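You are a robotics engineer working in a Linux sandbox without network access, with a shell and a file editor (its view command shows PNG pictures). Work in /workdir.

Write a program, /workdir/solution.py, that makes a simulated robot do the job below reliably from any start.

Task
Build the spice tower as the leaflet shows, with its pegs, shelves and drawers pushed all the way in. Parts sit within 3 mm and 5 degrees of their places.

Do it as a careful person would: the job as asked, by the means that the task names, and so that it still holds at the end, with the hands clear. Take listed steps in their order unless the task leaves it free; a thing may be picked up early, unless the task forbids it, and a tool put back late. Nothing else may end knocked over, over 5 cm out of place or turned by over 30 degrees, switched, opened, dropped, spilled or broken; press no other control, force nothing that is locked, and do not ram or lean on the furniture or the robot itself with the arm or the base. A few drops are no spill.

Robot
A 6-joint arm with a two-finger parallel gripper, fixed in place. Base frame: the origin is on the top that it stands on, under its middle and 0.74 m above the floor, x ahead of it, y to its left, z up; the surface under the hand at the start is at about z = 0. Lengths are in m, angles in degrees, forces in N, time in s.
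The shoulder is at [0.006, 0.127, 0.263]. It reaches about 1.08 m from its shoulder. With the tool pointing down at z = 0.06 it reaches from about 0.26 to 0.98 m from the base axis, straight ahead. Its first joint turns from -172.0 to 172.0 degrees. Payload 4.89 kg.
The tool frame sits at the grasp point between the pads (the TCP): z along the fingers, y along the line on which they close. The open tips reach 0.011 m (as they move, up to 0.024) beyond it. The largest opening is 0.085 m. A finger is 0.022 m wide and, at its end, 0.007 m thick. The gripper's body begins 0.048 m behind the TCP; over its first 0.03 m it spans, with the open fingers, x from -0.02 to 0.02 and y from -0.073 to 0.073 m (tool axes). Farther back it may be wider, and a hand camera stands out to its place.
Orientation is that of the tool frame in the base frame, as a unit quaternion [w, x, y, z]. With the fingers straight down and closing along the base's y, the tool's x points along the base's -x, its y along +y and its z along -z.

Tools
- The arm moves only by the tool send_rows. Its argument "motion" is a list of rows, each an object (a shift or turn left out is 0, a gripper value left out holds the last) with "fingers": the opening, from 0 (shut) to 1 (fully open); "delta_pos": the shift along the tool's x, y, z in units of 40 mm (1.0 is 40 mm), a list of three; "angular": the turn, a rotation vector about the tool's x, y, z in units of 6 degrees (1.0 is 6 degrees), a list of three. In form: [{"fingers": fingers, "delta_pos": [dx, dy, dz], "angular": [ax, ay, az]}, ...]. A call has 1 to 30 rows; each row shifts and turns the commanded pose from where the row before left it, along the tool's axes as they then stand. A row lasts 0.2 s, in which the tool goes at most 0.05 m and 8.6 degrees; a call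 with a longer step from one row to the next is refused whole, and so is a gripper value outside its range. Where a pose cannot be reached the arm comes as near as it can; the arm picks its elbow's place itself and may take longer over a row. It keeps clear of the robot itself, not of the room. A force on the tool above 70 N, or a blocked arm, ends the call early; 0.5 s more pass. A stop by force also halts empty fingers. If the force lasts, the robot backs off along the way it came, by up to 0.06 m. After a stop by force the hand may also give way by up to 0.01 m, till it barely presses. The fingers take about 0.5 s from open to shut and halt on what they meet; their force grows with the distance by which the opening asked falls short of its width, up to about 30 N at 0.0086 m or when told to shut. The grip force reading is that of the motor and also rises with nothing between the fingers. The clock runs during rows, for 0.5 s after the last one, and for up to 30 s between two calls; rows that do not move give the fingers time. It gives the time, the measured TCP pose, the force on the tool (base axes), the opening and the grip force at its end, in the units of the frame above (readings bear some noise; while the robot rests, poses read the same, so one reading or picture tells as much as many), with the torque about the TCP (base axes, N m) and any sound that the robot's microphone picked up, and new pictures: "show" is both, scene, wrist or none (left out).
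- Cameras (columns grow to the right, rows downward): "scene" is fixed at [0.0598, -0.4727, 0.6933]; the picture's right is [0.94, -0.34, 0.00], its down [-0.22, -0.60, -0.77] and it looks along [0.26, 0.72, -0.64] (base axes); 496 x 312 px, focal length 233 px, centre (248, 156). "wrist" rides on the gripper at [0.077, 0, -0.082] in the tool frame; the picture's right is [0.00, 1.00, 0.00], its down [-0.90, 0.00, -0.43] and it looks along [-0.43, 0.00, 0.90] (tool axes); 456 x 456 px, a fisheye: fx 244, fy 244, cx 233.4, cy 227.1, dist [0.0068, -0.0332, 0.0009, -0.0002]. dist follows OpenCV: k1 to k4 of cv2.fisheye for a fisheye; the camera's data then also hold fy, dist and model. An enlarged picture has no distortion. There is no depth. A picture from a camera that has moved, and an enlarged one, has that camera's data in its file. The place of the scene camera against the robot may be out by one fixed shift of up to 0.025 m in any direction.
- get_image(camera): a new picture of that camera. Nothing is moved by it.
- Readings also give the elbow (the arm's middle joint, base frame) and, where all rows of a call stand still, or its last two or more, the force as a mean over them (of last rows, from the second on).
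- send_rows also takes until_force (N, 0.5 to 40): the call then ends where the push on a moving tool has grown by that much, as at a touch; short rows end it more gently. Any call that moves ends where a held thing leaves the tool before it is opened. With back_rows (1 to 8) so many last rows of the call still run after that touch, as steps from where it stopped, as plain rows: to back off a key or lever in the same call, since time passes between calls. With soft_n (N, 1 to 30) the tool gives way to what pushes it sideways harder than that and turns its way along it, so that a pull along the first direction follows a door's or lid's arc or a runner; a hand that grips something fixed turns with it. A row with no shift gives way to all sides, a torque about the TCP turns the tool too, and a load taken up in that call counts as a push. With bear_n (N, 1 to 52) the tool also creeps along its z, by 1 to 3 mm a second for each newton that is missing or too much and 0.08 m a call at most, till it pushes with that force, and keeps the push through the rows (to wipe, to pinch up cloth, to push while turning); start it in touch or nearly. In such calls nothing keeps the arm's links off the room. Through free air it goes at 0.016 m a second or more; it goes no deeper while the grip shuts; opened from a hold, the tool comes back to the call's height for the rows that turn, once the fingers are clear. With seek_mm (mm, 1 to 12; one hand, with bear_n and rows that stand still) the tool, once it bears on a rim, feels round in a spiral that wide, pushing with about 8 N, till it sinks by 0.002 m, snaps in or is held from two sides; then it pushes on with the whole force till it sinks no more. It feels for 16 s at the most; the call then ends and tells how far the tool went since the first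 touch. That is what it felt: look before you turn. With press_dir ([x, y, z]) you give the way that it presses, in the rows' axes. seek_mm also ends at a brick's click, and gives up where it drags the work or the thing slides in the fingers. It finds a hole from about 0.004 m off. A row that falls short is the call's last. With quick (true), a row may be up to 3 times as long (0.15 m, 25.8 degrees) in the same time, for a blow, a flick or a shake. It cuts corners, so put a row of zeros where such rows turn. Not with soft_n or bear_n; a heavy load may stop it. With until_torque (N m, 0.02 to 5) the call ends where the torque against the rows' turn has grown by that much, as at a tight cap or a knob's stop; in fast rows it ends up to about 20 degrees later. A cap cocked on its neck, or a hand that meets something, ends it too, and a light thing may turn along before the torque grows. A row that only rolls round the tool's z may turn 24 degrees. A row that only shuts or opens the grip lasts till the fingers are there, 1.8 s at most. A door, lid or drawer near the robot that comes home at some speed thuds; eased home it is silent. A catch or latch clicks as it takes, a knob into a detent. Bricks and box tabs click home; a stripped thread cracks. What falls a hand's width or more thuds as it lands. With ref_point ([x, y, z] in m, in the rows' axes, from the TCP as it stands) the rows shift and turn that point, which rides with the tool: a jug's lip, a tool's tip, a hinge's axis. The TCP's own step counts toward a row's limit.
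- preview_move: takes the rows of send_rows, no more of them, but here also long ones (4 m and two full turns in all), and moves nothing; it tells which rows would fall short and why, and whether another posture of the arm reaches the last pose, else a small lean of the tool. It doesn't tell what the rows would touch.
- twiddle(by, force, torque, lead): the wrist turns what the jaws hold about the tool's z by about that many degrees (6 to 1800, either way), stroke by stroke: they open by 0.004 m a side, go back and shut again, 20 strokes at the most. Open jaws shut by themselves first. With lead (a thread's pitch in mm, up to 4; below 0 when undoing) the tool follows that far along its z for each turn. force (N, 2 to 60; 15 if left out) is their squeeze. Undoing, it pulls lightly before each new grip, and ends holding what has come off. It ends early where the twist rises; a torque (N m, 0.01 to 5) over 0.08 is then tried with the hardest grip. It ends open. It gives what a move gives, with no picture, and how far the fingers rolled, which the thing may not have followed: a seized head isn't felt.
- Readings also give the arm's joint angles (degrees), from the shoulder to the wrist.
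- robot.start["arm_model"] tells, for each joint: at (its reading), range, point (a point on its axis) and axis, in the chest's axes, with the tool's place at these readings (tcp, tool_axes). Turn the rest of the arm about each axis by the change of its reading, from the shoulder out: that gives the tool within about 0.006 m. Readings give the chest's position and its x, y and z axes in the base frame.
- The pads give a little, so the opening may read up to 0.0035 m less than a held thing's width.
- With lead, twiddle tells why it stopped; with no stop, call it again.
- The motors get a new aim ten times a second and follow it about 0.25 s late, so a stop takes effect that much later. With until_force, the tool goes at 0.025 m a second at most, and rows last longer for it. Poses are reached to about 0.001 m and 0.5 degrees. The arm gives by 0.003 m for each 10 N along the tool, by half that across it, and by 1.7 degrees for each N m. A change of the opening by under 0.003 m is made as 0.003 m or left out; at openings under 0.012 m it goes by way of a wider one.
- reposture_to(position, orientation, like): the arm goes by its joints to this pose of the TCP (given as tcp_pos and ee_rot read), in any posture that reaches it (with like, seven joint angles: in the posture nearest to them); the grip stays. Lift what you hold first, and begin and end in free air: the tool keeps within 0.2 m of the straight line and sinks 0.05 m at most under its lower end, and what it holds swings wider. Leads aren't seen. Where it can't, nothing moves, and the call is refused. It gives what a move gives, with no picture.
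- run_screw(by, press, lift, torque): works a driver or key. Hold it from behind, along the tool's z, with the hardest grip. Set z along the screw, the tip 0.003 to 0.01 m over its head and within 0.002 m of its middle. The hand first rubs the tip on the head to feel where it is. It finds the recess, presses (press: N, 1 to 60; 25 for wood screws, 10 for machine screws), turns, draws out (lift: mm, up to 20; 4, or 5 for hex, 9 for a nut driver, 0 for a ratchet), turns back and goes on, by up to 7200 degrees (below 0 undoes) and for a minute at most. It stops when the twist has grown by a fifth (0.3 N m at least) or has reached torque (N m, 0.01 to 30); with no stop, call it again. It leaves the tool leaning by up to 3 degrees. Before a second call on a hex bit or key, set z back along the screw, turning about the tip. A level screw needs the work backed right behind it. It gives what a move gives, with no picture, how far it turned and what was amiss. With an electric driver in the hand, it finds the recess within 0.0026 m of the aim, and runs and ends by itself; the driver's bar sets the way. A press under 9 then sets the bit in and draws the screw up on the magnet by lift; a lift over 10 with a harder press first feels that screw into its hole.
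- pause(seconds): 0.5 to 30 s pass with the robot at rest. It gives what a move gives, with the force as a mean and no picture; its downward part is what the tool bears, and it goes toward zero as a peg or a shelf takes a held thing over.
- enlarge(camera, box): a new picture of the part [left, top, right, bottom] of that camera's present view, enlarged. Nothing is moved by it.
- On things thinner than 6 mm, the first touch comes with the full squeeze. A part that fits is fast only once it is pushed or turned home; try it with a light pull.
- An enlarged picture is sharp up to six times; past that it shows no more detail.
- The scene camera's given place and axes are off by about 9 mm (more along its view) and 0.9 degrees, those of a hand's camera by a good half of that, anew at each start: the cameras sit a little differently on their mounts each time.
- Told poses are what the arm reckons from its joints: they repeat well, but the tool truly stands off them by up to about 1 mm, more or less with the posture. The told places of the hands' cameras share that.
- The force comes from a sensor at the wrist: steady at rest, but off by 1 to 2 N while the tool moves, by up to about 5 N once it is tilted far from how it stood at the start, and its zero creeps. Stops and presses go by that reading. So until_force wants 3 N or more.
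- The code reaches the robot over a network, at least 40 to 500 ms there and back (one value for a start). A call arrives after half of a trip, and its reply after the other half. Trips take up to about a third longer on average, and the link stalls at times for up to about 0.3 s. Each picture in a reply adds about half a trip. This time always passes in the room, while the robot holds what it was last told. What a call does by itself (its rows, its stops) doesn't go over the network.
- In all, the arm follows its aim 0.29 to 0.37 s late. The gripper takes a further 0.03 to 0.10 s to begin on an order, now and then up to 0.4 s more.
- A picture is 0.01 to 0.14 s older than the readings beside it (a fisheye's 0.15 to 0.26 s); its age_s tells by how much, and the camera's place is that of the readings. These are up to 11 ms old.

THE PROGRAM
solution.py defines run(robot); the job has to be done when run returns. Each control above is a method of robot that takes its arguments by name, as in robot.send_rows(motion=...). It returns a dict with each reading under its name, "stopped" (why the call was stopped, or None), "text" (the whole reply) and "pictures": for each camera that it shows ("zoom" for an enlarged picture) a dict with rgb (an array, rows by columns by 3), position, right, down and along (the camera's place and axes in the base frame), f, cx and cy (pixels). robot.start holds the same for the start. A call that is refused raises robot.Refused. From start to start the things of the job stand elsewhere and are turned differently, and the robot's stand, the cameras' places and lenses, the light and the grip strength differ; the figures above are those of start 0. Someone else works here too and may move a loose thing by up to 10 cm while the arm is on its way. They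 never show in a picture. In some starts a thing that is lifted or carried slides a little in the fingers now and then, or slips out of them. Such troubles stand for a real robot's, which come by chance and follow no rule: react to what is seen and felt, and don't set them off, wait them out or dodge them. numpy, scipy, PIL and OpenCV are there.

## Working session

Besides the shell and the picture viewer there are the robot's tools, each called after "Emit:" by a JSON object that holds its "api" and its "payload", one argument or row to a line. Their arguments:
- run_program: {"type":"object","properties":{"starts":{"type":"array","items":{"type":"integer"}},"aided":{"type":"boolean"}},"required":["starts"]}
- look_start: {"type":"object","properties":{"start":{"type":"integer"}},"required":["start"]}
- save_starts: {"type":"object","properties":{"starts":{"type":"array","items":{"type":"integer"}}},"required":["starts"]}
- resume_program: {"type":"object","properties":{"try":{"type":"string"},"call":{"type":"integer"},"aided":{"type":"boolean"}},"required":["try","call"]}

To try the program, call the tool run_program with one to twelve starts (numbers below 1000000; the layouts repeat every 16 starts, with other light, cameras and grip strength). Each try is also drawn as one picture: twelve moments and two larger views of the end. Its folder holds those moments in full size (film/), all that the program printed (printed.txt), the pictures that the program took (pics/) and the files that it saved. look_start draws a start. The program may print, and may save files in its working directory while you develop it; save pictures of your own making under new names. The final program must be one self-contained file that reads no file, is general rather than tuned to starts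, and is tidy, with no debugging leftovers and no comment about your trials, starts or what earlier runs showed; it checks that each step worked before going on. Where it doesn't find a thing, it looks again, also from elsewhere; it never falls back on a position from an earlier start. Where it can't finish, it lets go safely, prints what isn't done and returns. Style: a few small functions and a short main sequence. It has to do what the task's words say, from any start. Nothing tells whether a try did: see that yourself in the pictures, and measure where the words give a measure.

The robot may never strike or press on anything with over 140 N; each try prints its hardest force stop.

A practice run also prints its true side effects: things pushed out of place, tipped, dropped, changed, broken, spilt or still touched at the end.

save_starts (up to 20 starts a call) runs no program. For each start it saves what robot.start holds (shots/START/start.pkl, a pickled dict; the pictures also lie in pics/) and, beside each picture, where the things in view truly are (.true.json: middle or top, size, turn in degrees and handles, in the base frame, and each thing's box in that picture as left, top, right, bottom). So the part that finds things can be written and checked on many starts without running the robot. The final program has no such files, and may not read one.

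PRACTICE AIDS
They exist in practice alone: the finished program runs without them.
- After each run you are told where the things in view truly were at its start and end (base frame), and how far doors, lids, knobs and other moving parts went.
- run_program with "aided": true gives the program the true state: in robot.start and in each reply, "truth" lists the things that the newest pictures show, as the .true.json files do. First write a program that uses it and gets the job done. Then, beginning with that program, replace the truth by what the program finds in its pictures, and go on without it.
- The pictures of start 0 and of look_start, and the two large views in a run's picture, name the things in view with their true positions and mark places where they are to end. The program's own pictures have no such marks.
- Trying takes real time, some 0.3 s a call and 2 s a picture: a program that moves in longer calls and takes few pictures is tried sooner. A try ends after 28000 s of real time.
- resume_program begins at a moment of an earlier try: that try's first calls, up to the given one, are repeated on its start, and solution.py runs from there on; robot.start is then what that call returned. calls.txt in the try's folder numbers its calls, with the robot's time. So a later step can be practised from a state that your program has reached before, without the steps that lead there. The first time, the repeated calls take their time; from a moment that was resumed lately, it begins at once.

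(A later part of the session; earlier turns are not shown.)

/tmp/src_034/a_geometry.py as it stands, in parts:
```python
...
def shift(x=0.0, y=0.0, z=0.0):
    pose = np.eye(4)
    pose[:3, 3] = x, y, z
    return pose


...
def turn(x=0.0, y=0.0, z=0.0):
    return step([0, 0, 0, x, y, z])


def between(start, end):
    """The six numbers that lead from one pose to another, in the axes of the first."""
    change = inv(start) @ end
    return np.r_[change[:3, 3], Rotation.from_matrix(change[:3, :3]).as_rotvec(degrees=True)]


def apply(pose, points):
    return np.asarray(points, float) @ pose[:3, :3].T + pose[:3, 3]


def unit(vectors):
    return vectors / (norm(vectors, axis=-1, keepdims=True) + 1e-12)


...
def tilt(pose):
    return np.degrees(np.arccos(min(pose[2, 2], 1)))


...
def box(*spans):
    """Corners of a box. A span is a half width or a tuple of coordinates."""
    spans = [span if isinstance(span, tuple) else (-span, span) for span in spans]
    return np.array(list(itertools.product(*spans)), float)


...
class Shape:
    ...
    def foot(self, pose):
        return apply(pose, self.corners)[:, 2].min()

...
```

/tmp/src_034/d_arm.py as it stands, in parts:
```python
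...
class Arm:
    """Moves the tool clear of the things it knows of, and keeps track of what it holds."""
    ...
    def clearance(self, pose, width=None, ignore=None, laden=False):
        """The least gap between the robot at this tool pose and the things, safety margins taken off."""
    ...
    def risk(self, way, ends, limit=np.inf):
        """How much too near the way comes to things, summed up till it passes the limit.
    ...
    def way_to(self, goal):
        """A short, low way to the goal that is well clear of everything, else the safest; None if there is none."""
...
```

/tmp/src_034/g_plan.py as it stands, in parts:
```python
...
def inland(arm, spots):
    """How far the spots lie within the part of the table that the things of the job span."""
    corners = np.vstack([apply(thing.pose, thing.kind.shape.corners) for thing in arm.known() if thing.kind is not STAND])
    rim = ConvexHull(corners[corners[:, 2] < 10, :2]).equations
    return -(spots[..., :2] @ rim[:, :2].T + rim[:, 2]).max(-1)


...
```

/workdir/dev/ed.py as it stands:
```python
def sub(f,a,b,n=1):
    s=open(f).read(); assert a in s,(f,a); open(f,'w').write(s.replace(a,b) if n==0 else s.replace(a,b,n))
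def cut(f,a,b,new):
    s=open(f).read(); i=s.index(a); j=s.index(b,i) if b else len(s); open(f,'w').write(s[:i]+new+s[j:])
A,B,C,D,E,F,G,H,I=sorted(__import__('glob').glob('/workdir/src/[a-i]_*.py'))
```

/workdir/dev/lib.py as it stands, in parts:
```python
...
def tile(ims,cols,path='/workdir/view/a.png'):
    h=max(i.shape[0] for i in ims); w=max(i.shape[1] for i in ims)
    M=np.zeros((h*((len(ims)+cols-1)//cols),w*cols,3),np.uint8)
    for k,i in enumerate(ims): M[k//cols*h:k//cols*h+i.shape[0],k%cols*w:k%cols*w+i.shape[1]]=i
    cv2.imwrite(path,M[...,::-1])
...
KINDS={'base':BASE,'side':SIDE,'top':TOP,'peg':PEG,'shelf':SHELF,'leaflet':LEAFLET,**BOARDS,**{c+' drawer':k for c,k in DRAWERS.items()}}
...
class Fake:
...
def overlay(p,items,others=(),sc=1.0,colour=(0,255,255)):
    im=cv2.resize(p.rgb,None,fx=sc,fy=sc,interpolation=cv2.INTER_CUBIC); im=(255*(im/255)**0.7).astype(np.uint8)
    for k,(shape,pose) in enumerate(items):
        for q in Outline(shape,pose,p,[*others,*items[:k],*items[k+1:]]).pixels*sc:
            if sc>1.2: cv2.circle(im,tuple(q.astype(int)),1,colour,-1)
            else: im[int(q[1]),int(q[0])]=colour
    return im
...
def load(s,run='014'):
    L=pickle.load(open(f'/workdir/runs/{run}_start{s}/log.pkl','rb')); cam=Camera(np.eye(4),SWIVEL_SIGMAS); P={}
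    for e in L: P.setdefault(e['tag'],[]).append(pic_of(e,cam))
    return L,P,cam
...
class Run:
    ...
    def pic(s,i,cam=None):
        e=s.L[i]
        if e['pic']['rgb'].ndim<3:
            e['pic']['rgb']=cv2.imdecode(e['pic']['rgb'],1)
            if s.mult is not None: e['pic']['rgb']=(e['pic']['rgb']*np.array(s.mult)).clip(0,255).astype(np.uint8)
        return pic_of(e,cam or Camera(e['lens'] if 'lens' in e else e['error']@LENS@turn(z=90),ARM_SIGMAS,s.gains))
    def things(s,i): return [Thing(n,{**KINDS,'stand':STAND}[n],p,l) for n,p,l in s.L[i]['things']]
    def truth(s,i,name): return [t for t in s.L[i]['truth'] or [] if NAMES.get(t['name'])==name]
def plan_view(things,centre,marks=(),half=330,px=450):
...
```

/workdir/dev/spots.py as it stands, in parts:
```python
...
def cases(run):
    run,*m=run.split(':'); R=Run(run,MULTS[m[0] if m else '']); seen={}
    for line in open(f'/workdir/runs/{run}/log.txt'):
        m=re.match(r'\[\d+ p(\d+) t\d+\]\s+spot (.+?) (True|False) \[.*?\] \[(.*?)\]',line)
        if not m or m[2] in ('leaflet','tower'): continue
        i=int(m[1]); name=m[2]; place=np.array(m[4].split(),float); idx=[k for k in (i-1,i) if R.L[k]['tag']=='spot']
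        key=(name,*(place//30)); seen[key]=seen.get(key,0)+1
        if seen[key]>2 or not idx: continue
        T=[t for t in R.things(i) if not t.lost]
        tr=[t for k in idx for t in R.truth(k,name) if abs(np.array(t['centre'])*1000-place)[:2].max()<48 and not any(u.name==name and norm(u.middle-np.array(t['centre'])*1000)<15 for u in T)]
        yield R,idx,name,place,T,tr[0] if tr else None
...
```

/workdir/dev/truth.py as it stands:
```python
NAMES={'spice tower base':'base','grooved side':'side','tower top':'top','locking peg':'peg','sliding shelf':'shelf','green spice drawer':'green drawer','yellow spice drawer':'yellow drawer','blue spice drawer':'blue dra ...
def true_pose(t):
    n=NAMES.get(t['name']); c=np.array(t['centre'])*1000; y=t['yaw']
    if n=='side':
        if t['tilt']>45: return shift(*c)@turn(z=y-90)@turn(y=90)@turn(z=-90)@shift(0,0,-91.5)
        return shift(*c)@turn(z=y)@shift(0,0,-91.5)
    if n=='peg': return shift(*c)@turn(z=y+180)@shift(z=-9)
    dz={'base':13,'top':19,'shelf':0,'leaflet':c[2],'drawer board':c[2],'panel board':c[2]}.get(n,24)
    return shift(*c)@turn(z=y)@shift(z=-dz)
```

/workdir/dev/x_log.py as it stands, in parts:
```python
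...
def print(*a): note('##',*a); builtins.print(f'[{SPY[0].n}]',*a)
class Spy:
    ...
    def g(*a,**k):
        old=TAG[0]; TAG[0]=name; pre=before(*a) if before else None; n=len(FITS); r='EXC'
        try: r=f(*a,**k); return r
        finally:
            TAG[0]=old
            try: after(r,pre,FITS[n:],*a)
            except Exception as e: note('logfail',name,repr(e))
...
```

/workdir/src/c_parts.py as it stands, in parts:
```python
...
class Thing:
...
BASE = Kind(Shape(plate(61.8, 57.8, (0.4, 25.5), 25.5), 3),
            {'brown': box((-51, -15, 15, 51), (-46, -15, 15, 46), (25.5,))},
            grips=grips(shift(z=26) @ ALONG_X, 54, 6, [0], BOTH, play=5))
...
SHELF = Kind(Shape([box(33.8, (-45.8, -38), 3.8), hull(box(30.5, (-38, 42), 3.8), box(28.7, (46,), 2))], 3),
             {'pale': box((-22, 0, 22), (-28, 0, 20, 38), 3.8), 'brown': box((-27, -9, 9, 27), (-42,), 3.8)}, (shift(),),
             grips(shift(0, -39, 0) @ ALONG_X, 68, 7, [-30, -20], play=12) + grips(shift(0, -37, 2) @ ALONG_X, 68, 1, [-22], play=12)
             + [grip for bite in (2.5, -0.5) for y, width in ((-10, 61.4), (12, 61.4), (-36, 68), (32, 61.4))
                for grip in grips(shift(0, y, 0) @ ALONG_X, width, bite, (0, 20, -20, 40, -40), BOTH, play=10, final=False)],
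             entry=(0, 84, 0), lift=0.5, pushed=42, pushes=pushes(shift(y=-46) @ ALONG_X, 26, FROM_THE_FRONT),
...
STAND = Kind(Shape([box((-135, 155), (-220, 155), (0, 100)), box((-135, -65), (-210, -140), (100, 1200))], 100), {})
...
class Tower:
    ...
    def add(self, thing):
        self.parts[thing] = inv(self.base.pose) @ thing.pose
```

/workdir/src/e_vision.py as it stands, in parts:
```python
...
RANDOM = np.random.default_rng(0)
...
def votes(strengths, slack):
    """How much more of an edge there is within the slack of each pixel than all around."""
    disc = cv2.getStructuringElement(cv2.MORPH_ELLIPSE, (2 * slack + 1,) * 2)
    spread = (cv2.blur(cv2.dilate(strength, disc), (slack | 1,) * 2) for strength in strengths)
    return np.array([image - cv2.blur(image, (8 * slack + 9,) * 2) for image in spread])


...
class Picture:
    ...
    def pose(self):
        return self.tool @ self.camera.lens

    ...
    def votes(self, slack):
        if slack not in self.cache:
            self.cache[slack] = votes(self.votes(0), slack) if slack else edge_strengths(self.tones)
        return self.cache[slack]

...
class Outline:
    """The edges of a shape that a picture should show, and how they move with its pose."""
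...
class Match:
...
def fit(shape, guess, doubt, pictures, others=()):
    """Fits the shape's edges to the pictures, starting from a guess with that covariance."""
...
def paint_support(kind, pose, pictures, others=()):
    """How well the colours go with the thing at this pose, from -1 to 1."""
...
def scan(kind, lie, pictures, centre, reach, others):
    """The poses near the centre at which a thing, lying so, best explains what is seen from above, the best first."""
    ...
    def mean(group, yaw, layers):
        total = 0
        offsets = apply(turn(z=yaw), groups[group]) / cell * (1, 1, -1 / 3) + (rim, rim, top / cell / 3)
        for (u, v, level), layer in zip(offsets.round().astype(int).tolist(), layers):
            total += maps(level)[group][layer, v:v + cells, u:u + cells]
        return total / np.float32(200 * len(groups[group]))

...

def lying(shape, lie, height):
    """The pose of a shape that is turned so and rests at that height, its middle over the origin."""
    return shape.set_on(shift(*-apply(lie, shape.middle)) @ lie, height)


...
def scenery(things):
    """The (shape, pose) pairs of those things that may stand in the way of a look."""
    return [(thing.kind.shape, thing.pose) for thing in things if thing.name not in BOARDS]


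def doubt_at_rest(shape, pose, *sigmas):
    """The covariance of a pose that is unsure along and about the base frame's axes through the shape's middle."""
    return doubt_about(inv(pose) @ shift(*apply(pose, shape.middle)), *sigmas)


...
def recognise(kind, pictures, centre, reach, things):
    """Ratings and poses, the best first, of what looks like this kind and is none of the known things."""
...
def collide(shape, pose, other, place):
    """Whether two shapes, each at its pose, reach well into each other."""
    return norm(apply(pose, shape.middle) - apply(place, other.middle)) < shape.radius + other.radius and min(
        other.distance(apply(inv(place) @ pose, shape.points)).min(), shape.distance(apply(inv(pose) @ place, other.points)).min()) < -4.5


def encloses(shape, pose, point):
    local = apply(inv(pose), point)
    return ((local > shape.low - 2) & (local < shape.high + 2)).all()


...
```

View /workdir/runs/034_start75/film.png

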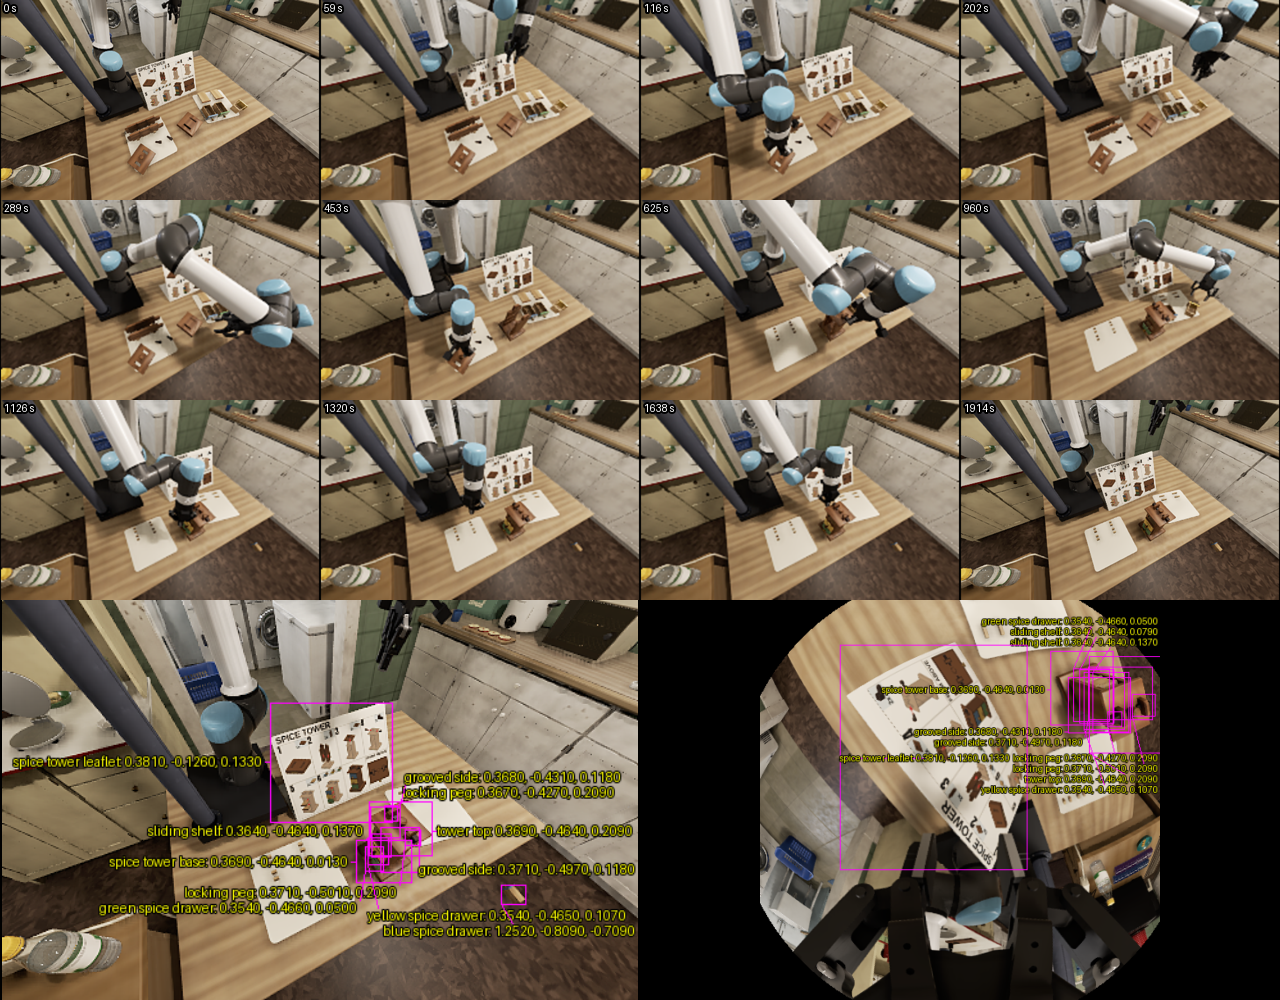

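```bash
cd /workdir; cat dev/t10.py; cat dev/t40.py | head -40
```

```text
"t10.py n_random steps layout... : dry run of the whole plan incl. regrips, with random drops at these steps (e.g. 0,1,4)"
exec(open('/workdir/dev/lib.py').read())
import os
np.set_printoptions(precision=0,suppress=True,linewidth=200)
def settle(kind,pose):
    lie=max(kind.lies[:1 if kind is TOP and pose[2,2]>0 else 99],key=lambda l:l[2,:3]@pose[2,:3]); R=(pose@inv(lie))
    return shift(*apply(pose,kind.shape.middle)[:2],0)@turn(z=heading(R))@lying(kind.shape,lie,24 if kind is SIDE and kind.shape.foot(pose)>23 else 8*(kind.shape.foot(pose)>7.5))
def ways_ok(arm,t,g,goal):
    "is there a way to the grip and from there to the goal pose of the thing"
    arm.aim=HUB; arm.load=None; r=''
    arm.reply=dict(arm.reply,grip_width=g.opening/1000)
    if not arm.way_to(t.pose@g.pose@shift(z=-60)): r+='!to'
    arm.reply=dict(arm.reply,grip_width=g.width/1000)
    arm.aim=lifting(t,t.pose,g)[-1]@g.pose; arm.load,arm.grip,arm.hold=t,g,inv(g.pose)
    if not arm.way_to(goal@g.pose): r+='!from'
    arm.load=None
    if r: t.tries+=[(g,t.pose)]*2
    return r
def chain(arm,loose,seat):
    out=[]
    for _ in range(7):
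        t,fitting,g=choose_part(arm,loose,seat)
        if g:
            r=ways_ok(arm,t,g,short_of(t.kind,seat,norm(t.kind.entry)+40)); out.append(f'G{t.kind.grips.index(g)}'+r)
            if r: continue
            return t,out
        for t in loose:
            p=regrip_plan(arm,t,takers(arm,t),fitting)
            if p:
                r=ways_ok(arm,t,p[0],lifting(t,p[1],p[0])[-1]); out.append(f'r{t.kind.grips.index(p[0])}'+r)
                if not r: t.pose=settle(t.kind,p[1])
                break
        else:
            t=loose[0]; p=shove_plan(arm,t)
            if not p: break
            d=(p[1]-p[0])[:3,3]; t.pose=shift(*unit(d)*(norm(d)-8))@t.pose; out.append('S')
    return loose[0],out+['NONE']
def setup(l):
    arm=Arm(Fake(l)); T=layout(l); T.sort(key=lambda t:t.name!='panel board'); arm.things+=T; g={t.name:t for t in T}
    home=g['leaflet'].pose
    d=next(w*(f+30) for f in range(60,220,20) for w in (1,-1) if not hinders(arm,g['leaflet'],home@shift(w*f,20))) if hinders(arm,g['leaflet'],home) else 0
    print(f'L{d}',end=' '); g['leaflet'].pose=home@shift(d); b=g['base']; f=f'/tmp/site{l}.pkl'
    if not os.path.exists(f): pickle.dump(b.pose if workable(arm,b.pose,3) else choose_site(arm,b)[1],open(f,'wb'))
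    b.pose=pickle.load(open(f,'rb'))
    return arm,T,g
if __name__=='__main__' and len(sys.argv)>3:
  steps=[int(x) for x in sys.argv[2].split(',')]
  for l in map(int,sys.argv[3:]):
    rng=np.random.default_rng(l)
    arm,T,g=setup(l); t0=time.time(); left=list(T); out=[]; extra=[]
    site=g['base'].pose; stage=staged(arm, arm.things + [Thing('tower', assembly(3), site)])
    for t in T*3:
        fitting = [grip for name, _, place in PLAN[3:] if name == t.name for grip in fitting_grips(stage, t, site @ place)]
        if fitting and not any(taking_grips(stage, t, t.pose, fitting if t.kind is PEG else t.kind.grips)):
            p=regrip_plan(stage,t,takers(arm,t),fitting); out.append(f"e-{t.name[:2]}{p and t.kind.grips.index(p[0])}")
            if p: t.pose=settle(t.kind,p[1])
    for n,(name,kind,place) in enumerate(PLAN):
        seat=g['base'].pose@place; loose=[t for t in left if t.name==name]
        for k in range(int(sys.argv[1]) if n in steps else 0):
            t=loose[0]; keep=t.pose
            for _ in range(200):
                li=rng.integers(len(kind.lies)) if kind is not SIDE else 2+rng.integers(2); f=rng.uniform(0,.9); xy=keep[:2,3]*(1-f)+f*seat[:2,3]+rng.normal(0,35,2)
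                t.pose=shift(*xy)@turn(z=rng.uniform(0,360))@lying(kind.shape,kind.lies[li],0)
                if os.environ.get('MOVE'):
                    li=0; t.pose=keep; xy=t.middle[:2]+turn(z=rng.uniform(0,360))[:2,0]*rng.uniform(30,100)
                    if inland(arm,xy)<-45: continue
                    t.pose=shift(*xy)@turn(z=heading(keep))@lying(kind.shape,kind.lies[0],0)
                onb=any((b.kind.shape.distance(apply(inv(b.pose)@t.pose,kind.shape.points))<0).any() for b in T if b.name in BOARDS)
                t.pose=shift(z=8*onb)@t.pose
                if free_space(arm,replace(t,name='x') if 0 else t,shift(z=.5)@t.pose)>0.5: break
            p0=t.pose; t1=time.time(); d=norm(xy-site[:2,3]); extra.append(f'{name[:2]}{li}@{d:.0f}:'+''.join(chain(arm,[t],seat)[1])+(f'({time.time()-t1:.0f}s)' if time.time()-t1>8 else ''))
            if 'NONE' in extra[-1]: cv2.imwrite(f'/tmp/fail_{l}_{n}_{k}.png',plan_view(T,site[:3,3],[(kind.shape,p0,(0,0,255)),(kind.shape,t.pose,(0,200,0)),(FORECOURT,site,(255,0,255))])); pickle.dump([(u.name,p0 if u is t else u.pose,u is t) for u in T],open(f'/tmp/fail_{l}_{n}_{k}.pkl','wb'))
            t.pose=keep; t.tries.clear()
        t,c=chain(arm,loose,seat); out.append(name[:2]+':'+''.join(c)); left.remove(t); t.pose=seat
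    print(l,*out,round(time.time()-t0),*(['\n   ']+extra if extra else []),flush=True)
"compare the route planners on the logged picture poses"
exec(open('/workdir/dev/lib.py').read())
OLD=dict(globals()); exec(open('/tmp/src_031/d_arm.py').read(),OLD)
ALLK={**KINDS,'stand':STAND}
def fine(arm,a,way):
    P=[a]+list(way); out=[]
    for p,q in zip(P,P[1:]):
        for s in (.33,.66,1):
            x=p@step(between(p,q)*s)
            if min(norm(between(a,x)),norm(between(way[-1],x)))>60: out.append(arm.clearance(x,laden=True))
    return min(out,default=50)
for run in sys.argv[1:]:
    L=pickle.load(open(f'/workdir/runs/{run}/log.pkl','rb')); l=int(run.split('start')[1])%16
    tot=np.zeros((2,3)); out=[]
    for i,(a,b) in enumerate(zip(L,L[1:])):
        if i<25 or norm(between(a['aim'],b['aim']))<90 or a['load']!=b['load'] and not b['load']: continue
        if b['load'] and a['load']!=b['load']: continue
        r=[]
        for k,C in enumerate((OLD['Arm'],Arm)):
            arm=C(Fake(l)); arm.things=[Thing(n,ALLK[n],p,lo) for n,p,lo in b['things']]; arm.aim=a['aim']; arm.reply=dict(arm.reply,grip_width=b['w']/1000)
            if a['load']:
                arm.load=min((t for t in arm.things if t.name==a['load']),key=lambda t:norm(t.pose[:3,3]-(a['T']@a['hold'])[:3,3])); arm.hold=a['hold']
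                arm.grip=min(arm.load.kind.grips,key=lambda g:norm(between(g.pose,inv(arm.hold))))
            t0=time.process_time(); w=arm.way_to(b['aim']); dt=time.process_time()-t0
            r.append((len(w),round(fine(arm,a['aim'],w)),round(dt,1)) if w else (0,-99,round(dt,1))); tot[k]+=r[-1]
        if min(r[0][1],r[1][1])<18 or r[1][2]>2: out.append(f"{i}{'L' if a['load'] else ''}:{r[0]}->{r[1]}".replace(' ',''))
    print(run,tot[:,0],tot[:,2].round(),*out,flush=True)
```

```bash
cd /workdir; cat > dev/t41.py <<'EOF'
"t41.py runs... : the laden routes of logged runs, replanned: rows, load heights, least inland; plan views to view/a.png"
exec(open('/workdir/dev/lib.py').read())
ALLK={**KINDS,'stand':STAND}
def carries(run):
    L=pickle.load(open(f'/workdir/runs/{run}/log.pkl','rb')); l=int(run.split('start')[1])%16
    for a,b in zip(L,L[1:]):
        if not a['load'] or a['load']!=b['load'] or norm(between(a['aim'],b['aim']))<90: continue
        arm=Arm(Fake(l)); arm.things=[Thing(n,ALLK[n],p,lo) for n,p,lo in b['things']]; arm.aim=a['aim']; arm.reply=dict(arm.reply,grip_width=b['w']/1000)
        arm.load=min((t for t in arm.things if t.name==a['load']),key=lambda t:norm(t.pose[:3,3]-(a['T']@a['hold'])[:3,3])); arm.hold=b['hold']
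        arm.grip=min(arm.load.kind.grips,key=lambda g:norm(between(g.pose,inv(arm.hold))))
        yield arm,b['aim']
if __name__=='__main__':
  ims=[]; ALL=[]
  for run in sys.argv[1:]:
    out=[]; im=None; paths=[]
    for arm,goal in carries(run):
        t0=time.process_time(); w=arm.way_to(goal); dt=time.process_time()-t0
        if not w: out.append(arm.load.name[:2]+':none'); continue
        sh=arm.load.kind.shape; z=np.array([sh.foot(p@arm.hold) for p in w]); m=np.array([apply(p@arm.hold,sh.middle) for p in w])
        ends=[(p,arm.clearance(p,laden=True)) for p in (arm.aim,goal)]
        out.append(f"{arm.load.name[:2]}{len(w)}:{z.mean():.0f}/{z.max():.0f},{inland(arm,m).min():.0f}"+(f"r{arm.risk(w,ends):.0f}" if arm.risk(w,ends)>60 else '')+(f'({dt:.0f}s)' if dt>3 else ''))
        ALL.append((arm.load.name.split()[-1],len(w),z.mean(),z.max(),dt)); paths.append((m,z))
    print(run[4:],*out,flush=True)
    c=[t for t in arm.things if t.kind is BASE][0].middle; im=plan_view(arm.things,c,half=450,px=450)
    for m,z in paths:
        for p,h in zip(m,z): cv2.circle(im,tuple(np.int32((p[:2]-c[:2])*(1,-1)*.5+225)),2,(int(min(h,255)),0,int(255-min(h,255))),-1)
    cv2.putText(im,run,(4,14),0,.5,(255,0,255),1); ims.append(im)
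  for n in sorted({a[0] for a in ALL}): print(n,np.mean([a[1:] for a in ALL if a[0]==n],axis=0))
  tile(ims,3)
EOF
python3 dev/t41.py 034_start76 034_start67 034_start81 034_start82 034_start84 034_start85 034_start86 034_start88 032_start77
```

```text
start76 le6:28/32,-145 ba36:57/60,77 si16:77/116,110 si41:278/377,43 to32:221/266,50r201 pe14:212/283,98 pe29:202/219,-27 sh26:232/299,66 sh41:78/80,206 sh38:343/462,22r221 gr25:203/274,66r342 ye26:217/273,-38r463 bl28:317/482,37r382 le6:28/30,-148
start67 pe20:111/139,124 ye16:92/117,-29 si27:95/133,143 si17:80/122,121 to17:204/266,21 pe53:206/213,59 pe21:231/283,154 sh41:115/124,160 sh40:119/133,70 gr32:60/62,42 gr12:96/130,50 ye46:218/271,11 bl39:68/143,80
start81 pe25:70/73,91 si16:76/115,138 si42:289/384,124 to36:219/265,26 pe15:212/280,71 pe13:178/218,49 sh52:244/297,116 sh51:268/302,58 gr53:223/272,15 ye51:222/272,-26 bl50:230/272,35
start82 ba19:56/60,166 pe10:88/141,202 si17:124/189,142 si41:283/379,117 to15:216/270,28 pe17:178/213,220 pe35:204/217,58 sh24:225/292,149 sh24:243/303,82r73 gr33:114/131,56 gr34:204/270,5 ye12:51/59,-24 ye23:212/275,98 bl22:223/274,99
start84 ba24:57/60,121 pe24:71/74,73 si17:124/188,125 si41:282/379,86 to29:237/269,19 pe32:253/283,46r209 pe9:122/199,5 sh26:229/291,108 sh25:244/300,85 gr31:113/131,44 gr28:201/269,40 ye14:50/58,-40 ye37:262/342,91 bl24:225/272,67
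start85 le6:28/31,-160 ba16:55/60,118 si16:77/116,125 si42:280/379,84 to17:224/270,63 pe28:236/283,136 pe9:122/201,12 sh26:229/291,115 sh25:244/300,90 gr26:206/276,76 ye25:36/47,-10 ye28:209/269,45r145 bl24:225/273,70 le6:29/32,-162
start86 pe25:121/145,138 si17:123/188,124 si41:279/378,95 to14:198/266,24 pe16:218/283,34r61 pe19:196/227,7 sh26:229/291,102 sh25:246/302,94 gr29:60/61,43 gr29:200/271,46 ye27:211/270,-45 bl43:96/107,20 bl38:235/272,-9
start88 le7:29/33,-162 si17:124/189,125 si41:283/380,75 to18:227/270,57r309 pe15:217/284,66r153 pe7:55/67,72 pe23:48/75,45 pe53:206/213,7 sh26:229/291,111 sh25:244/300,108 gr26:206/276,61r263 ye30:90/107,-14 ye36:88/103,35 ye53:193/259,-24 ye27:91/99,44r346 bl28:323/483,42 le7:30/35,-165
start77 si17:124/190,135 si41:283/380,99 to23:211/266,17 pe25:235/283,83 pe28:278/353,14r264 sh26:232/301,107 sh16:76/80,206 sh20:228/290,106 gr26:205/276,72 ye28:209/267,-20 bl23:224/273,80
base [23.75 56.37 59.68  0.14]
drawer [ 30.31 172.   221.45   0.48]
leaflet [ 6.33 28.58 32.21  0.02]
peg [ 22.6  170.79 209.99   0.54]
shelf [ 30.15 214.89 266.63   0.34]
side [ 28.17 182.31 254.5    0.41]
top [ 22.33 217.41 267.46   0.54]
```

View /workdir/view/a.png

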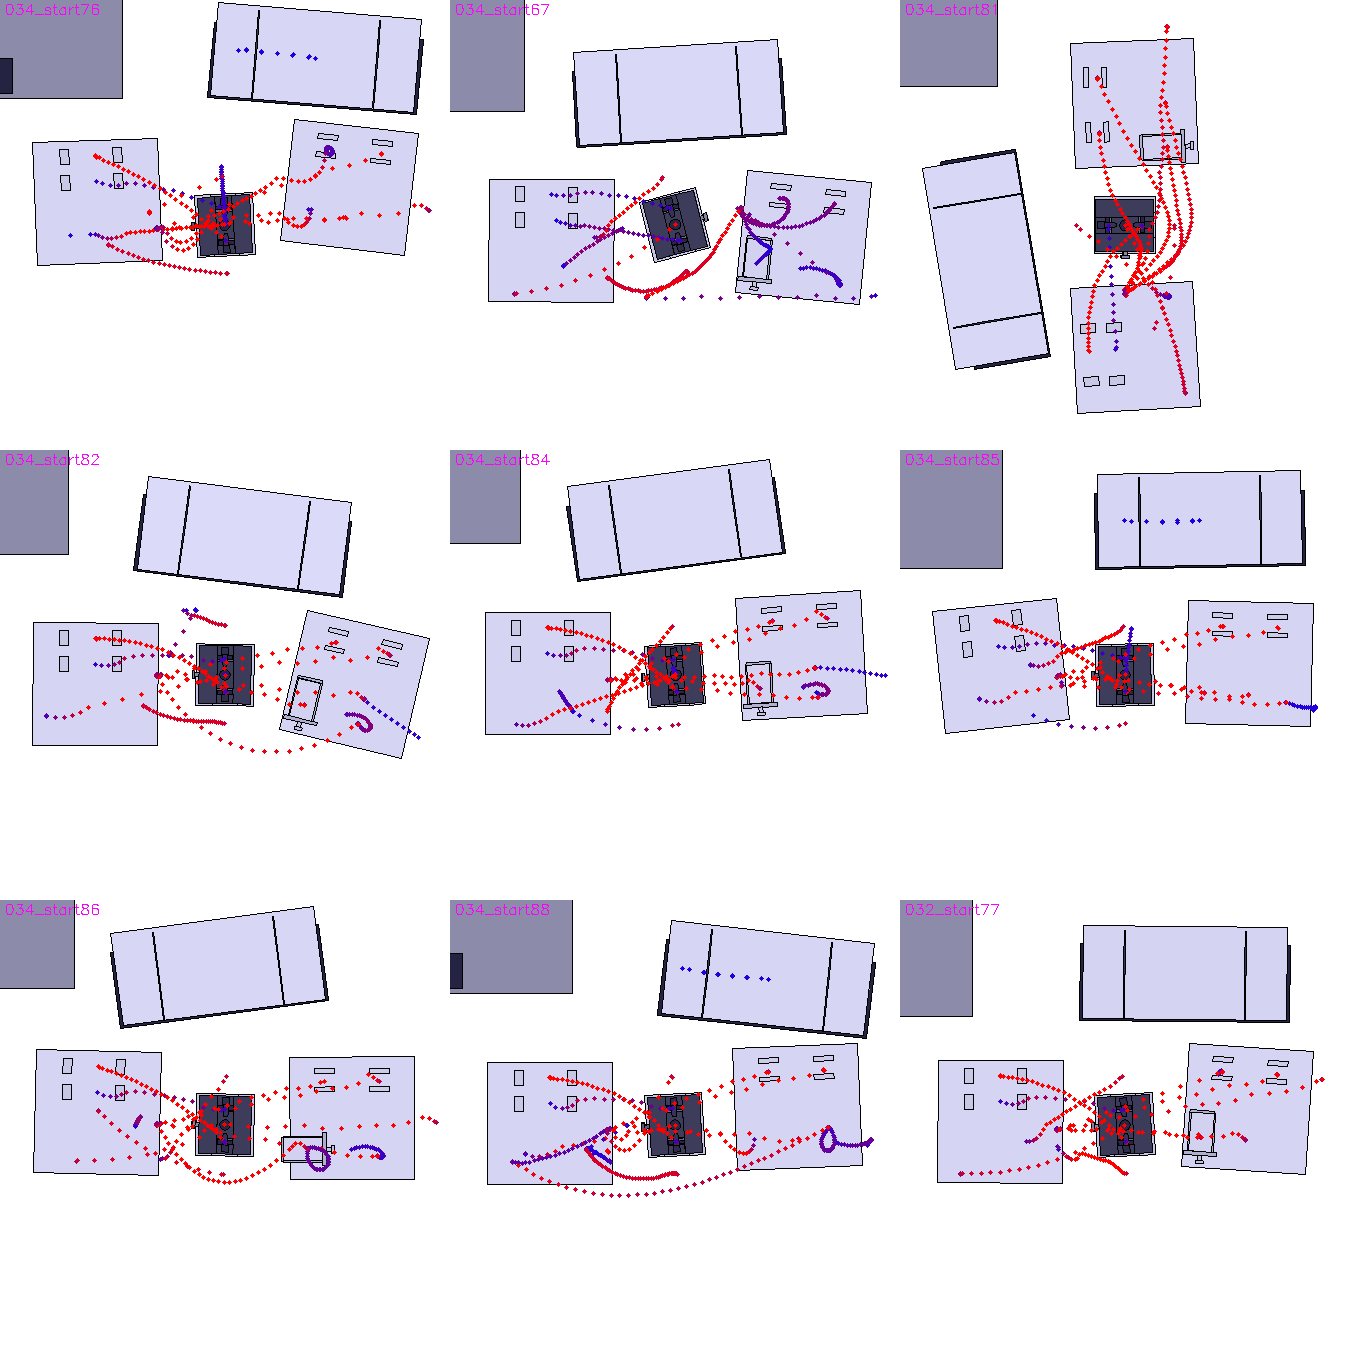

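```bash
cd /workdir; cat > dev/t42.py <<'EOF'
"t42.py run name first last : replay spot pairs with the askew search"
exec(open('/workdir/dev/lib.py').read())
ASK=[turn(*unit(np.cross(up,(0,0,1)))*np.degrees(np.arccos(unit(np.array(up,float))[2]))) for up in itertools.product((-1,0,1),repeat=3) if np.count_nonzero(up)>1]
run,name=sys.argv[1:3]; R=Run(run); kind=KINDS[name]; n=0
import re
spots=[(int(m[1]),np.array(m[2].split(),float)) for m in re.finditer(r'p(\d+) t\d+\]  spot %s False \[.*?\] \[(.*?)\]'%name,open(f'/workdir/runs/{run}/log.txt').read())]
for i,place in spots[:int(sys.argv[3])]:
    if R.L[i-1]['tag']!='spot': continue
    P=[R.pic(i-1),R.pic(i)]; T=[t for t in R.things(i) if not t.lost]; tr=[(np.array(t['centre'])*1000,t['tilt']) for t in R.truth(i,name)]
    out=[]
    for k in (kind,replace(kind,lies=ASK),replace(kind,floors=(30,)),replace(kind,floors=(54,))):
        t0=time.process_time(); M=recognise(k,P,place,65,T); 
        if M:
            m=apply(M[0][1],kind.shape.middle); e=min(tr,key=lambda t:norm(t[0]-m),default=(np.zeros(3),0))
            out.append(f"{M[0][0]:.2f} e{norm(e[0]-m):.0f} t{tilt(M[0][1]):.0f}/{e[1]} {time.process_time()-t0:.0f}s")
    print(i,place,' | '.join(out),flush=True)
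EOF
python3 dev/t42.py 034_start87 shelf 8 & python3 dev/t42.py 034_start75 'blue drawer' 6 > /tmp/o2; wait; cat /tmp/o2
```

```text
120 [ 563. -540.    4.] 0.14 e77 t0/65 1s | 0.15 e75 t45/65 9s | 0.13 e79 t0/65 1s | 0.15 e80 t0/65 1s
124 [ 707. -634.   11.] 0.24 e156 t0/65 1s | 0.12 e135 t121/65 9s | 0.15 e142 t0/65 1s | 0.11 e128 t0/65 1s
126 [ 680. -634.   11.] 0.28 e162 t0/65 1s | 0.13 e163 t125/65 9s | 0.23 e152 t0/65 1s | 0.14 e155 t8/65 1s
128 [ 364. -537.   12.] 0.11 e174 t6/65 1s | 0.17 e216 t125/65 9s | 0.13 e170 t0/65 1s | 0.14 e218 t0/65 1s
132 [ 258. -632.   11.] 0.19 e398 t0/65 1s | 0.16 e374 t135/65 9s | 0.16 e368 t0/65 1s | 0.19 e333 t0/65 1s
134 [ 518. -596.   11.] 0.12 e114 t0/65 1s | 0.16 e119 t126/65 9s | 0.15 e74 t0/65 1s | 0.16 e105 t0/65 1s
136 [ 262. -300.   11.] 0.20 e471 t0/65 1s | 0.13 e491 t125/0 9s | 0.15 e459 t0/65 1s | 0.18 e464 t0/65 2s
140 [  36. -390.   11.] 0.20 e563 t0/65 1s | 0.15 e616 t125/65 9s | 0.14 e552 t5/65 1s | 0.14 e551 t6/65 1s
160 [ 498. -459.   25.] 0.16 e1101 t90/90 3s | 0.15 e1128 t135/90 9s | 0.14 e1115 t180/90 2s | 0.18 e1132 t90/90 3s
164 [ 532. -324.   61.] 0.14 e1124 t90/90 3s | 0.17 e1132 t125/90 8s | 0.12 e1122 t0/90 3s | 0.16 e1173 t90/90 3s
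166 [ 630. -325.   41.] 0.17 e1113 t90/90 3s | 0.15 e1119 t126/90 9s | 0.16 e1063 t180/90 2s | 0.14 e1118 t90/90 3s
168 [ 655. -354.   41.] 0.15 e1035 t90/90 3s | 0.18 e1045 t126/90 9s | 0.16 e1103 t180/90 3s | 0.13 e1073 t0/90 3s
172 [ 254. -469.   38.] 0.14 e1364 t90/90 3s | 0.16 e1358 t90/90 9s | 0.13 e1357 t90/90 3s | 0.12 e1333 t0/90 3s
174 [ 152. -360.   64.] 0.15 e1367 t90/90 3s | 0.14 e1458 t90/90 8s | 0.16 e1408 t90/90 2s | 0.20 e1426 t90/90 3s/workdir/src/e_vision.py:286: RuntimeWarning: invalid value encountered in scalar divide
  return total / np.float32(200 * len(groups[group]))
```

```bash
cd /workdir; cat > /tmp/p.py <<'EOF'
exec(open('/workdir/dev/lib.py').read())
R=Run('034_start87'); i=120; P=[R.pic(i-1),R.pic(i)]; T=[t for t in R.things(i) if not t.lost]; sh=SHELF.shape; O=scenery(T)
best=[]
for ax in (65,-65,115,-115):
  for yaw in (-23,157):
    g=shift(587,-553,43)@turn(z=yaw)@turn(x=ax)
    m=fit(sh,g,doubt_at_rest(sh,g,3,3,3,6,6,6),P,O); best.append((m.support,m.pose,ax,yaw))
s,pose,ax,yaw=max(best,key=lambda b:b[0]); print(s,ax,yaw,pose[:3],paint_support(SHELF,pose,P,O),sh.foot(pose),[t.name for t in T if encloses(t.kind.shape,t.pose,apply(pose,sh.middle))],[t.name for t in T if collide(sh,pose,t.kind.shape,t.pose)])
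tile([overlay(p,[(sh,pose)],O) for p in P],2)
for a in (45,55,65):
    lie=turn(x=np.sign(ax)*a)
    out=[]
    for k,g in enumerate(scan(SHELF,lying(sh,lie,np.mean(SHELF.floors)),P,np.array([563,-540,4]),65,[])):
        e=between(pose,g)
        if norm(e[:3])<25 and norm(e[3:])<35:
            r=[fit(sh,g,doubt_at_rest(sh,g,*s),P,O).support for s in ((3,3,5,.5,.5,3),(4,4,4,6,6,4),(4,4,4,15,15,6),(5,5,6,10,10,6))]; out.append((k,e.round(),np.round(r,2)))
    print(a,out)
EOF
python3 /tmp/p.py
```

```text
0.3438957893840506 115 157 [[  -0.92    0.17    0.35  586.39]
 [   0.39    0.38    0.84 -552.07]
 [   0.      0.91   -0.42   43.04]] -0.08080416309590242 -0.2902603625972162 ['blue drawer'] []
45 []
55 []
65 []
```

View /workdir/view/a.png

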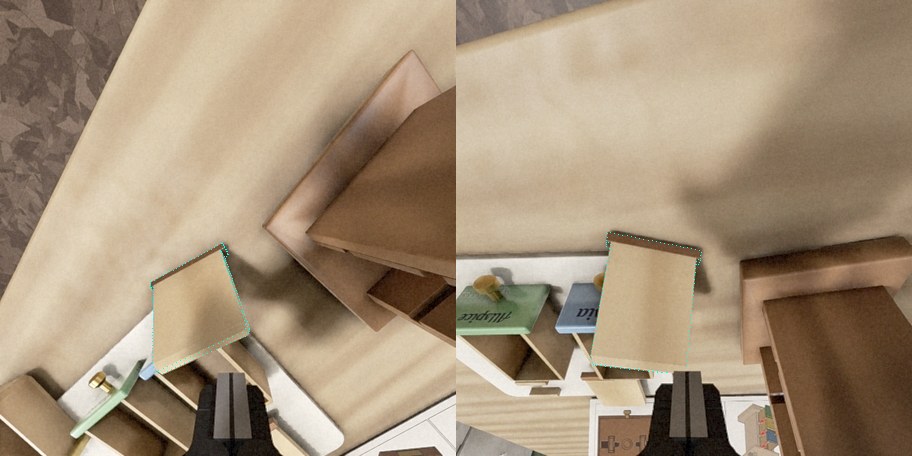

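```bash
cd /workdir; cat > /tmp/p.py <<'EOF'
exec(open('/workdir/dev/lib.py').read())
import re
cases=[]
for f in sorted(glob.glob('/workdir/runs/0[23]*_start*/log.txt')):
    run=f.split('/')[3]; s=open(f).read()
    if 'spot' not in s or 'False' not in s or run[:3] in('020','022'): continue
    try: R=Run(run)
    except Exception as e: continue
    seen=set()
    for m in re.finditer(r'p(\d+) t\d+\]  spot (.*?) False \[.*?\] \[(.*?)\]',s):
        i,name,place=int(m[1]),m[2],np.array(m[3].split(),float)
        if R.L[i-1]['tag']!='spot' or name=='tower': continue
        known=[apply(p,KINDS[name].shape.middle) for n,p,l in R.L[i]['things'] if n==name and not l]
        for t in R.truth(i,name):
            c=np.array(t['centre'])*1000; key=(name,tuple(c.round(-1)))
            if norm((c-place)[:2])<65 and c[2]>0 and key not in seen and all(norm(c-k)>20 for k in known):
                seen.add(key); print(run,i,name,c,t['tilt'],round(norm((c-place)[:2]))); cases.append((run,i,name,place,c,t['tilt']))
pickle.dump(cases,open('/tmp/cases.pkl','wb'))
EOF
python3 /tmp/p.py 2>&1 | tail -40
```

```text
023_start22 336 green drawer [ 674. -252.  156.] 25 30
023_start22 338 green drawer [ 628. -289.  152.] 25 29
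023_start22 340 green drawer [ 689. -283.  151.] 25 30
023_start22 342 green drawer [ 773. -541.  144.] 25 29
023_start22 346 green drawer [ 803. -335.  150.] 25 30
023_start22 348 green drawer [ 875. -599.  182.] 40 28
023_start22 350 green drawer [ 761. -420.  151.] 25 30
023_start22 354 green drawer [ 274. -650.  152.] 25 30
023_start22 356 green drawer [ 337. -670.  153.] 25 29
023_start22 358 green drawer [ 624. -323.  148.] 25 30
023_start22 362 green drawer [ 333. -665.  148.] 25 30
023_start22 364 green drawer [ 249. -556.  182.] 25 30
023_start22 366 green drawer [ 300. -662.  158.] 25 29
023_start22 370 green drawer [ 763. -579.  152.] 25 29
023_start22 372 green drawer [ 778. -645.  152.] 40 27
023_start22 374 green drawer [ 748. -670.  161.] 40 28
023_start22 380 green drawer [ 738. -410.  151.] 25 30
023_start22 382 green drawer [ 757. -377.  152.] 25 30
023_start22 384 green drawer [ 863. -639.  153.] 55 51
023_start22 388 green drawer [ 673. -334.  149.] 25 28
023_start22 390 green drawer [ 637. -336.  149.] 25 29
023_start22 392 green drawer [ 675. -305.  153.] 24 29
023_start22 396 green drawer [ 379. -596.  152.] 25 30
023_start22 398 green drawer [ 389. -593.  153.] 25 29
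023_start22 400 green drawer [ 323. -560.  149.] 25 29
023_start22 404 green drawer [ 751. -647.  152.] 39 29
023_start22 406 green drawer [ 795. -636.  147.] 39 29
023_start22 408 green drawer [ 750. -631.  173.] 24 29
023_start9 312 peg [ 510. -205.   19.] 90 46
024_start49 160 shelf [ 365. -256.   22.] 12 47
024_start49 190 shelf [ 380. -243.   19.] 13 20
024_start49 210 shelf [ 497. -121.   12.] 1 35
024_start51 49 yellow drawer [ 394. -593.   40.] 21 4
024_start52 149 yellow drawer [ 745. -466.   32.] 0 1
031_start68 152 yellow drawer [ 745. -466.   32.] 0 1
032_start67 55 side [ 229. -445.   65.] 81 16
034_start82 154 yellow drawer [ 746. -510.   32.] 0 0
034_start84 154 yellow drawer [ 744. -466.   32.] 0 1
034_start87 120 shelf [ 587. -553.   43.] 65 27
034_start88 29 peg [ 263. -483.    7.] 90 1
```

```bash
cd /workdir; cat > /tmp/e.py <<'EOF'
exec(open('dev/ed.py').read())
sub(E,"""def lying(shape, lie, height):""","""def scan_askew(shape, pictures, centre, reach):
    \"\"\"The likeliest poses near the centre for a thing that is propped up anyhow, or lies on another.\"\"\"
    steps = tuple(np.linspace(-reach, reach, 21))
    moves, guesses = box(steps, steps, (-8, 8)), []
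    for k, rotation in enumerate(Rotation.random(2500, RANDOM)):
        lie = turn(*rotation.as_rotvec(degrees=True)) if k % 8 else turn(z=k)
        pose = shift(*centre[:2]) @ lying(shape, lie, 8 if k % 8 else 52)
        outlines = [Outline(shape, pose, picture, ()) for picture in pictures]
        changes = np.c_[moves @ pose[:3, :3], 0 * moves]
        merits = sum(outline.shares[::2] @ outline.votes(changes, 4, slice(None, None, 2)) for outline in outlines)
        guesses.append((merits.max(), shift(*moves[merits.argmax()]) @ pose))
    return [pose for _, pose in sorted(guesses, key=lambda guess: -guess[0])[:60]]


def lying(shape, lie, height):""")
EOF
python3 /tmp/e.py
cat > dev/t43.py <<'EOF'
exec(open('/workdir/dev/lib.py').read())
import re
def test(run,i,name,place):
    R=Run(run); P=[R.pic(i-1),R.pic(i)]; kind=KINDS[name]; sh=kind.shape
    tr=min((np.array(t['centre'])*1000 for t in R.truth(i,name)),key=lambda c:norm(c-place))
    T=[t for t in R.things(i) if not t.lost and not(t.name==name and norm(t.middle-tr)<20)]; O=scenery(T)
    t0=time.process_time(); G=scan_askew(sh,P,place,65); t1=time.process_time()
    def rated(g,s):
        m=fit(sh,g,doubt_at_rest(sh,g,*s),P,O); return m.support+0.25*min(paint_support(kind,m.pose,P,O),0.3),m.pose
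    M=[rated(g,(6,6,8,10,10,10)) for g in G]; o=np.argsort([-m[0] for m in M])[:8]
    M2=sorted([rated(M[k][1],(4,4,4,6,6,4)) for k in o]+[M[k] for k in o],key=lambda m:-m[0])
    e=lambda p:round(norm(apply(p,sh.middle)-tr))
    print(run,i,name,'near',[k for k,g in enumerate(G) if e(g)<15][:6],'fit',[(int(k),round(float(M[k][0]),2),e(M[k][1])) for k in o[:3]],'final',[(round(float(m[0]),2),e(m[1]),round(tilt(m[1]))) for m in M2[:2]],f'{t1-t0:.0f}s {time.process_time()-t1:.0f}s',flush=True)
C=[c for c in pickle.load(open('/tmp/cases.pkl','rb')) if c[0][:3]!='023'][::-1]
for c in C[int(sys.argv[1])::2]: test(*c[:4])
EOF
python3 dev/t43.py 0 > /tmp/o1 2>&1 & python3 dev/t43.py 1; wait; cat /tmp/o1
```

```text
034_start87 120 shelf near [0, 2, 3, 4, 5, 6] fit [(14, 0.33, 1), (4, 0.32, 1), (49, 0.31, 2)] final [(0.34, 1, 115), (0.33, 1, 115)] 10s 2s
034_start82 154 yellow drawer near [12, 16, 20, 22, 32, 34] fit [(55, 0.23, 22), (34, 0.22, 2), (49, 0.21, 14)] final [(0.23, 21, 106), (0.23, 22, 105)] 15s 3s
031_start68 152 yellow drawer near [2, 4, 8, 10, 14, 18] fit [(41, 0.31, 11), (21, 0.28, 16), (2, 0.25, 3)] final [(0.31, 10, 95), (0.31, 11, 88)] 16s 3s
024_start51 49 yellow drawer near [0, 2, 4, 6, 12, 17] fit [(0, 0.47, 2), (2, 0.47, 2), (51, 0.4, 4)] final [(0.47, 2, 21), (0.47, 2, 21)] 17s 3s
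024_start49 190 shelf near [0, 1, 2, 3, 4, 7] fit [(9, 0.52, 1), (11, 0.51, 1), (3, 0.51, 1)] final [(0.52, 1, 167), (0.52, 1, 167)] 10s 2s
021_start3 42 peg near [31, 58] fit [(58, 0.2, 5), (32, 0.19, 16), (31, 0.18, 4)] final [(0.3, 15, 81), (0.23, 6, 156)] 8s 2s
021_start14 126 side near [0, 14, 57] fit [(14, 0.26, 8), (0, 0.25, 5), (59, 0.22, 78)] final [(0.26, 8, 5), (0.26, 7, 1)] 17s 3s
021_start14 96 side near [0, 12] fit [(0, 0.53, 1), (17, 0.53, 1), (13, 0.47, 1)] final [(0.53, 1, 91), (0.53, 1, 91)] 17s 3s
021_start1 13 side near [] fit [(43, 0.45, 54), (3, 0.23, 30), (0, 0.22, 41)] final [(0.45, 54, 79), (0.43, 54, 78)] 8s 2s
034_start88 29 peg near [0, 1, 2, 3, 4, 5] fit [(3, 0.38, 2), (4, 0.38, 2), (0, 0.38, 2)] final [(0.39, 2, 90), (0.38, 2, 92)] 9s 2s
034_start84 154 yellow drawer near [3, 7, 9, 13, 15, 26] fit [(31, 0.24, 14), (29, 0.18, 6), (41, 0.16, 5)] final [(0.24, 14, 105), (0.23, 13, 105)] 15s 3s
032_start67 55 side near [5] fit [(5, 0.27, 2), (31, 0.23, 35), (19, 0.23, 52)] final [(0.28, 2, 81), (0.28, 18, 72)] 16s 3s
024_start52 149 yellow drawer near [0, 2, 4, 6, 16, 26] fit [(0, 0.19, 3), (16, 0.19, 3), (2, 0.18, 3)] final [(0.19, 3, 1), (0.19, 3, 1)] 17s 3s
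024_start49 210 shelf near [0, 9, 10, 17] fit [(0, 0.39, 2), (9, 0.37, 3), (17, 0.33, 1)] final [(0.4, 2, 180), (0.39, 2, 179)] 10s 3s
024_start49 160 shelf near [0, 1, 2, 3, 4, 7] fit [(4, 0.53, 0), (26, 0.47, 2), (29, 0.46, 0)] final [(0.53, 0, 168), (0.53, 0, 168)] 10s 2s
021_start29 145 yellow drawer near [0, 1, 2, 3, 21, 23] fit [(23, 0.28, 2), (0, 0.27, 2), (2, 0.25, 14)] final [(0.28, 2, 0), (0.28, 2, 0)] 16s 3s
021_start14 116 side near [] fit [(58, 0.24, 80), (55, 0.24, 80), (57, 0.23, 79)] final [(0.25, 80, 10), (0.24, 80, 11)] 16s 3s
021_start1 13 side near [2, 14, 15, 16, 56] fit [(2, 0.63, 1), (14, 0.62, 1), (16, 0.49, 2)] final [(0.64, 1, 90), (0.64, 1, 90)] 8s 2s
```

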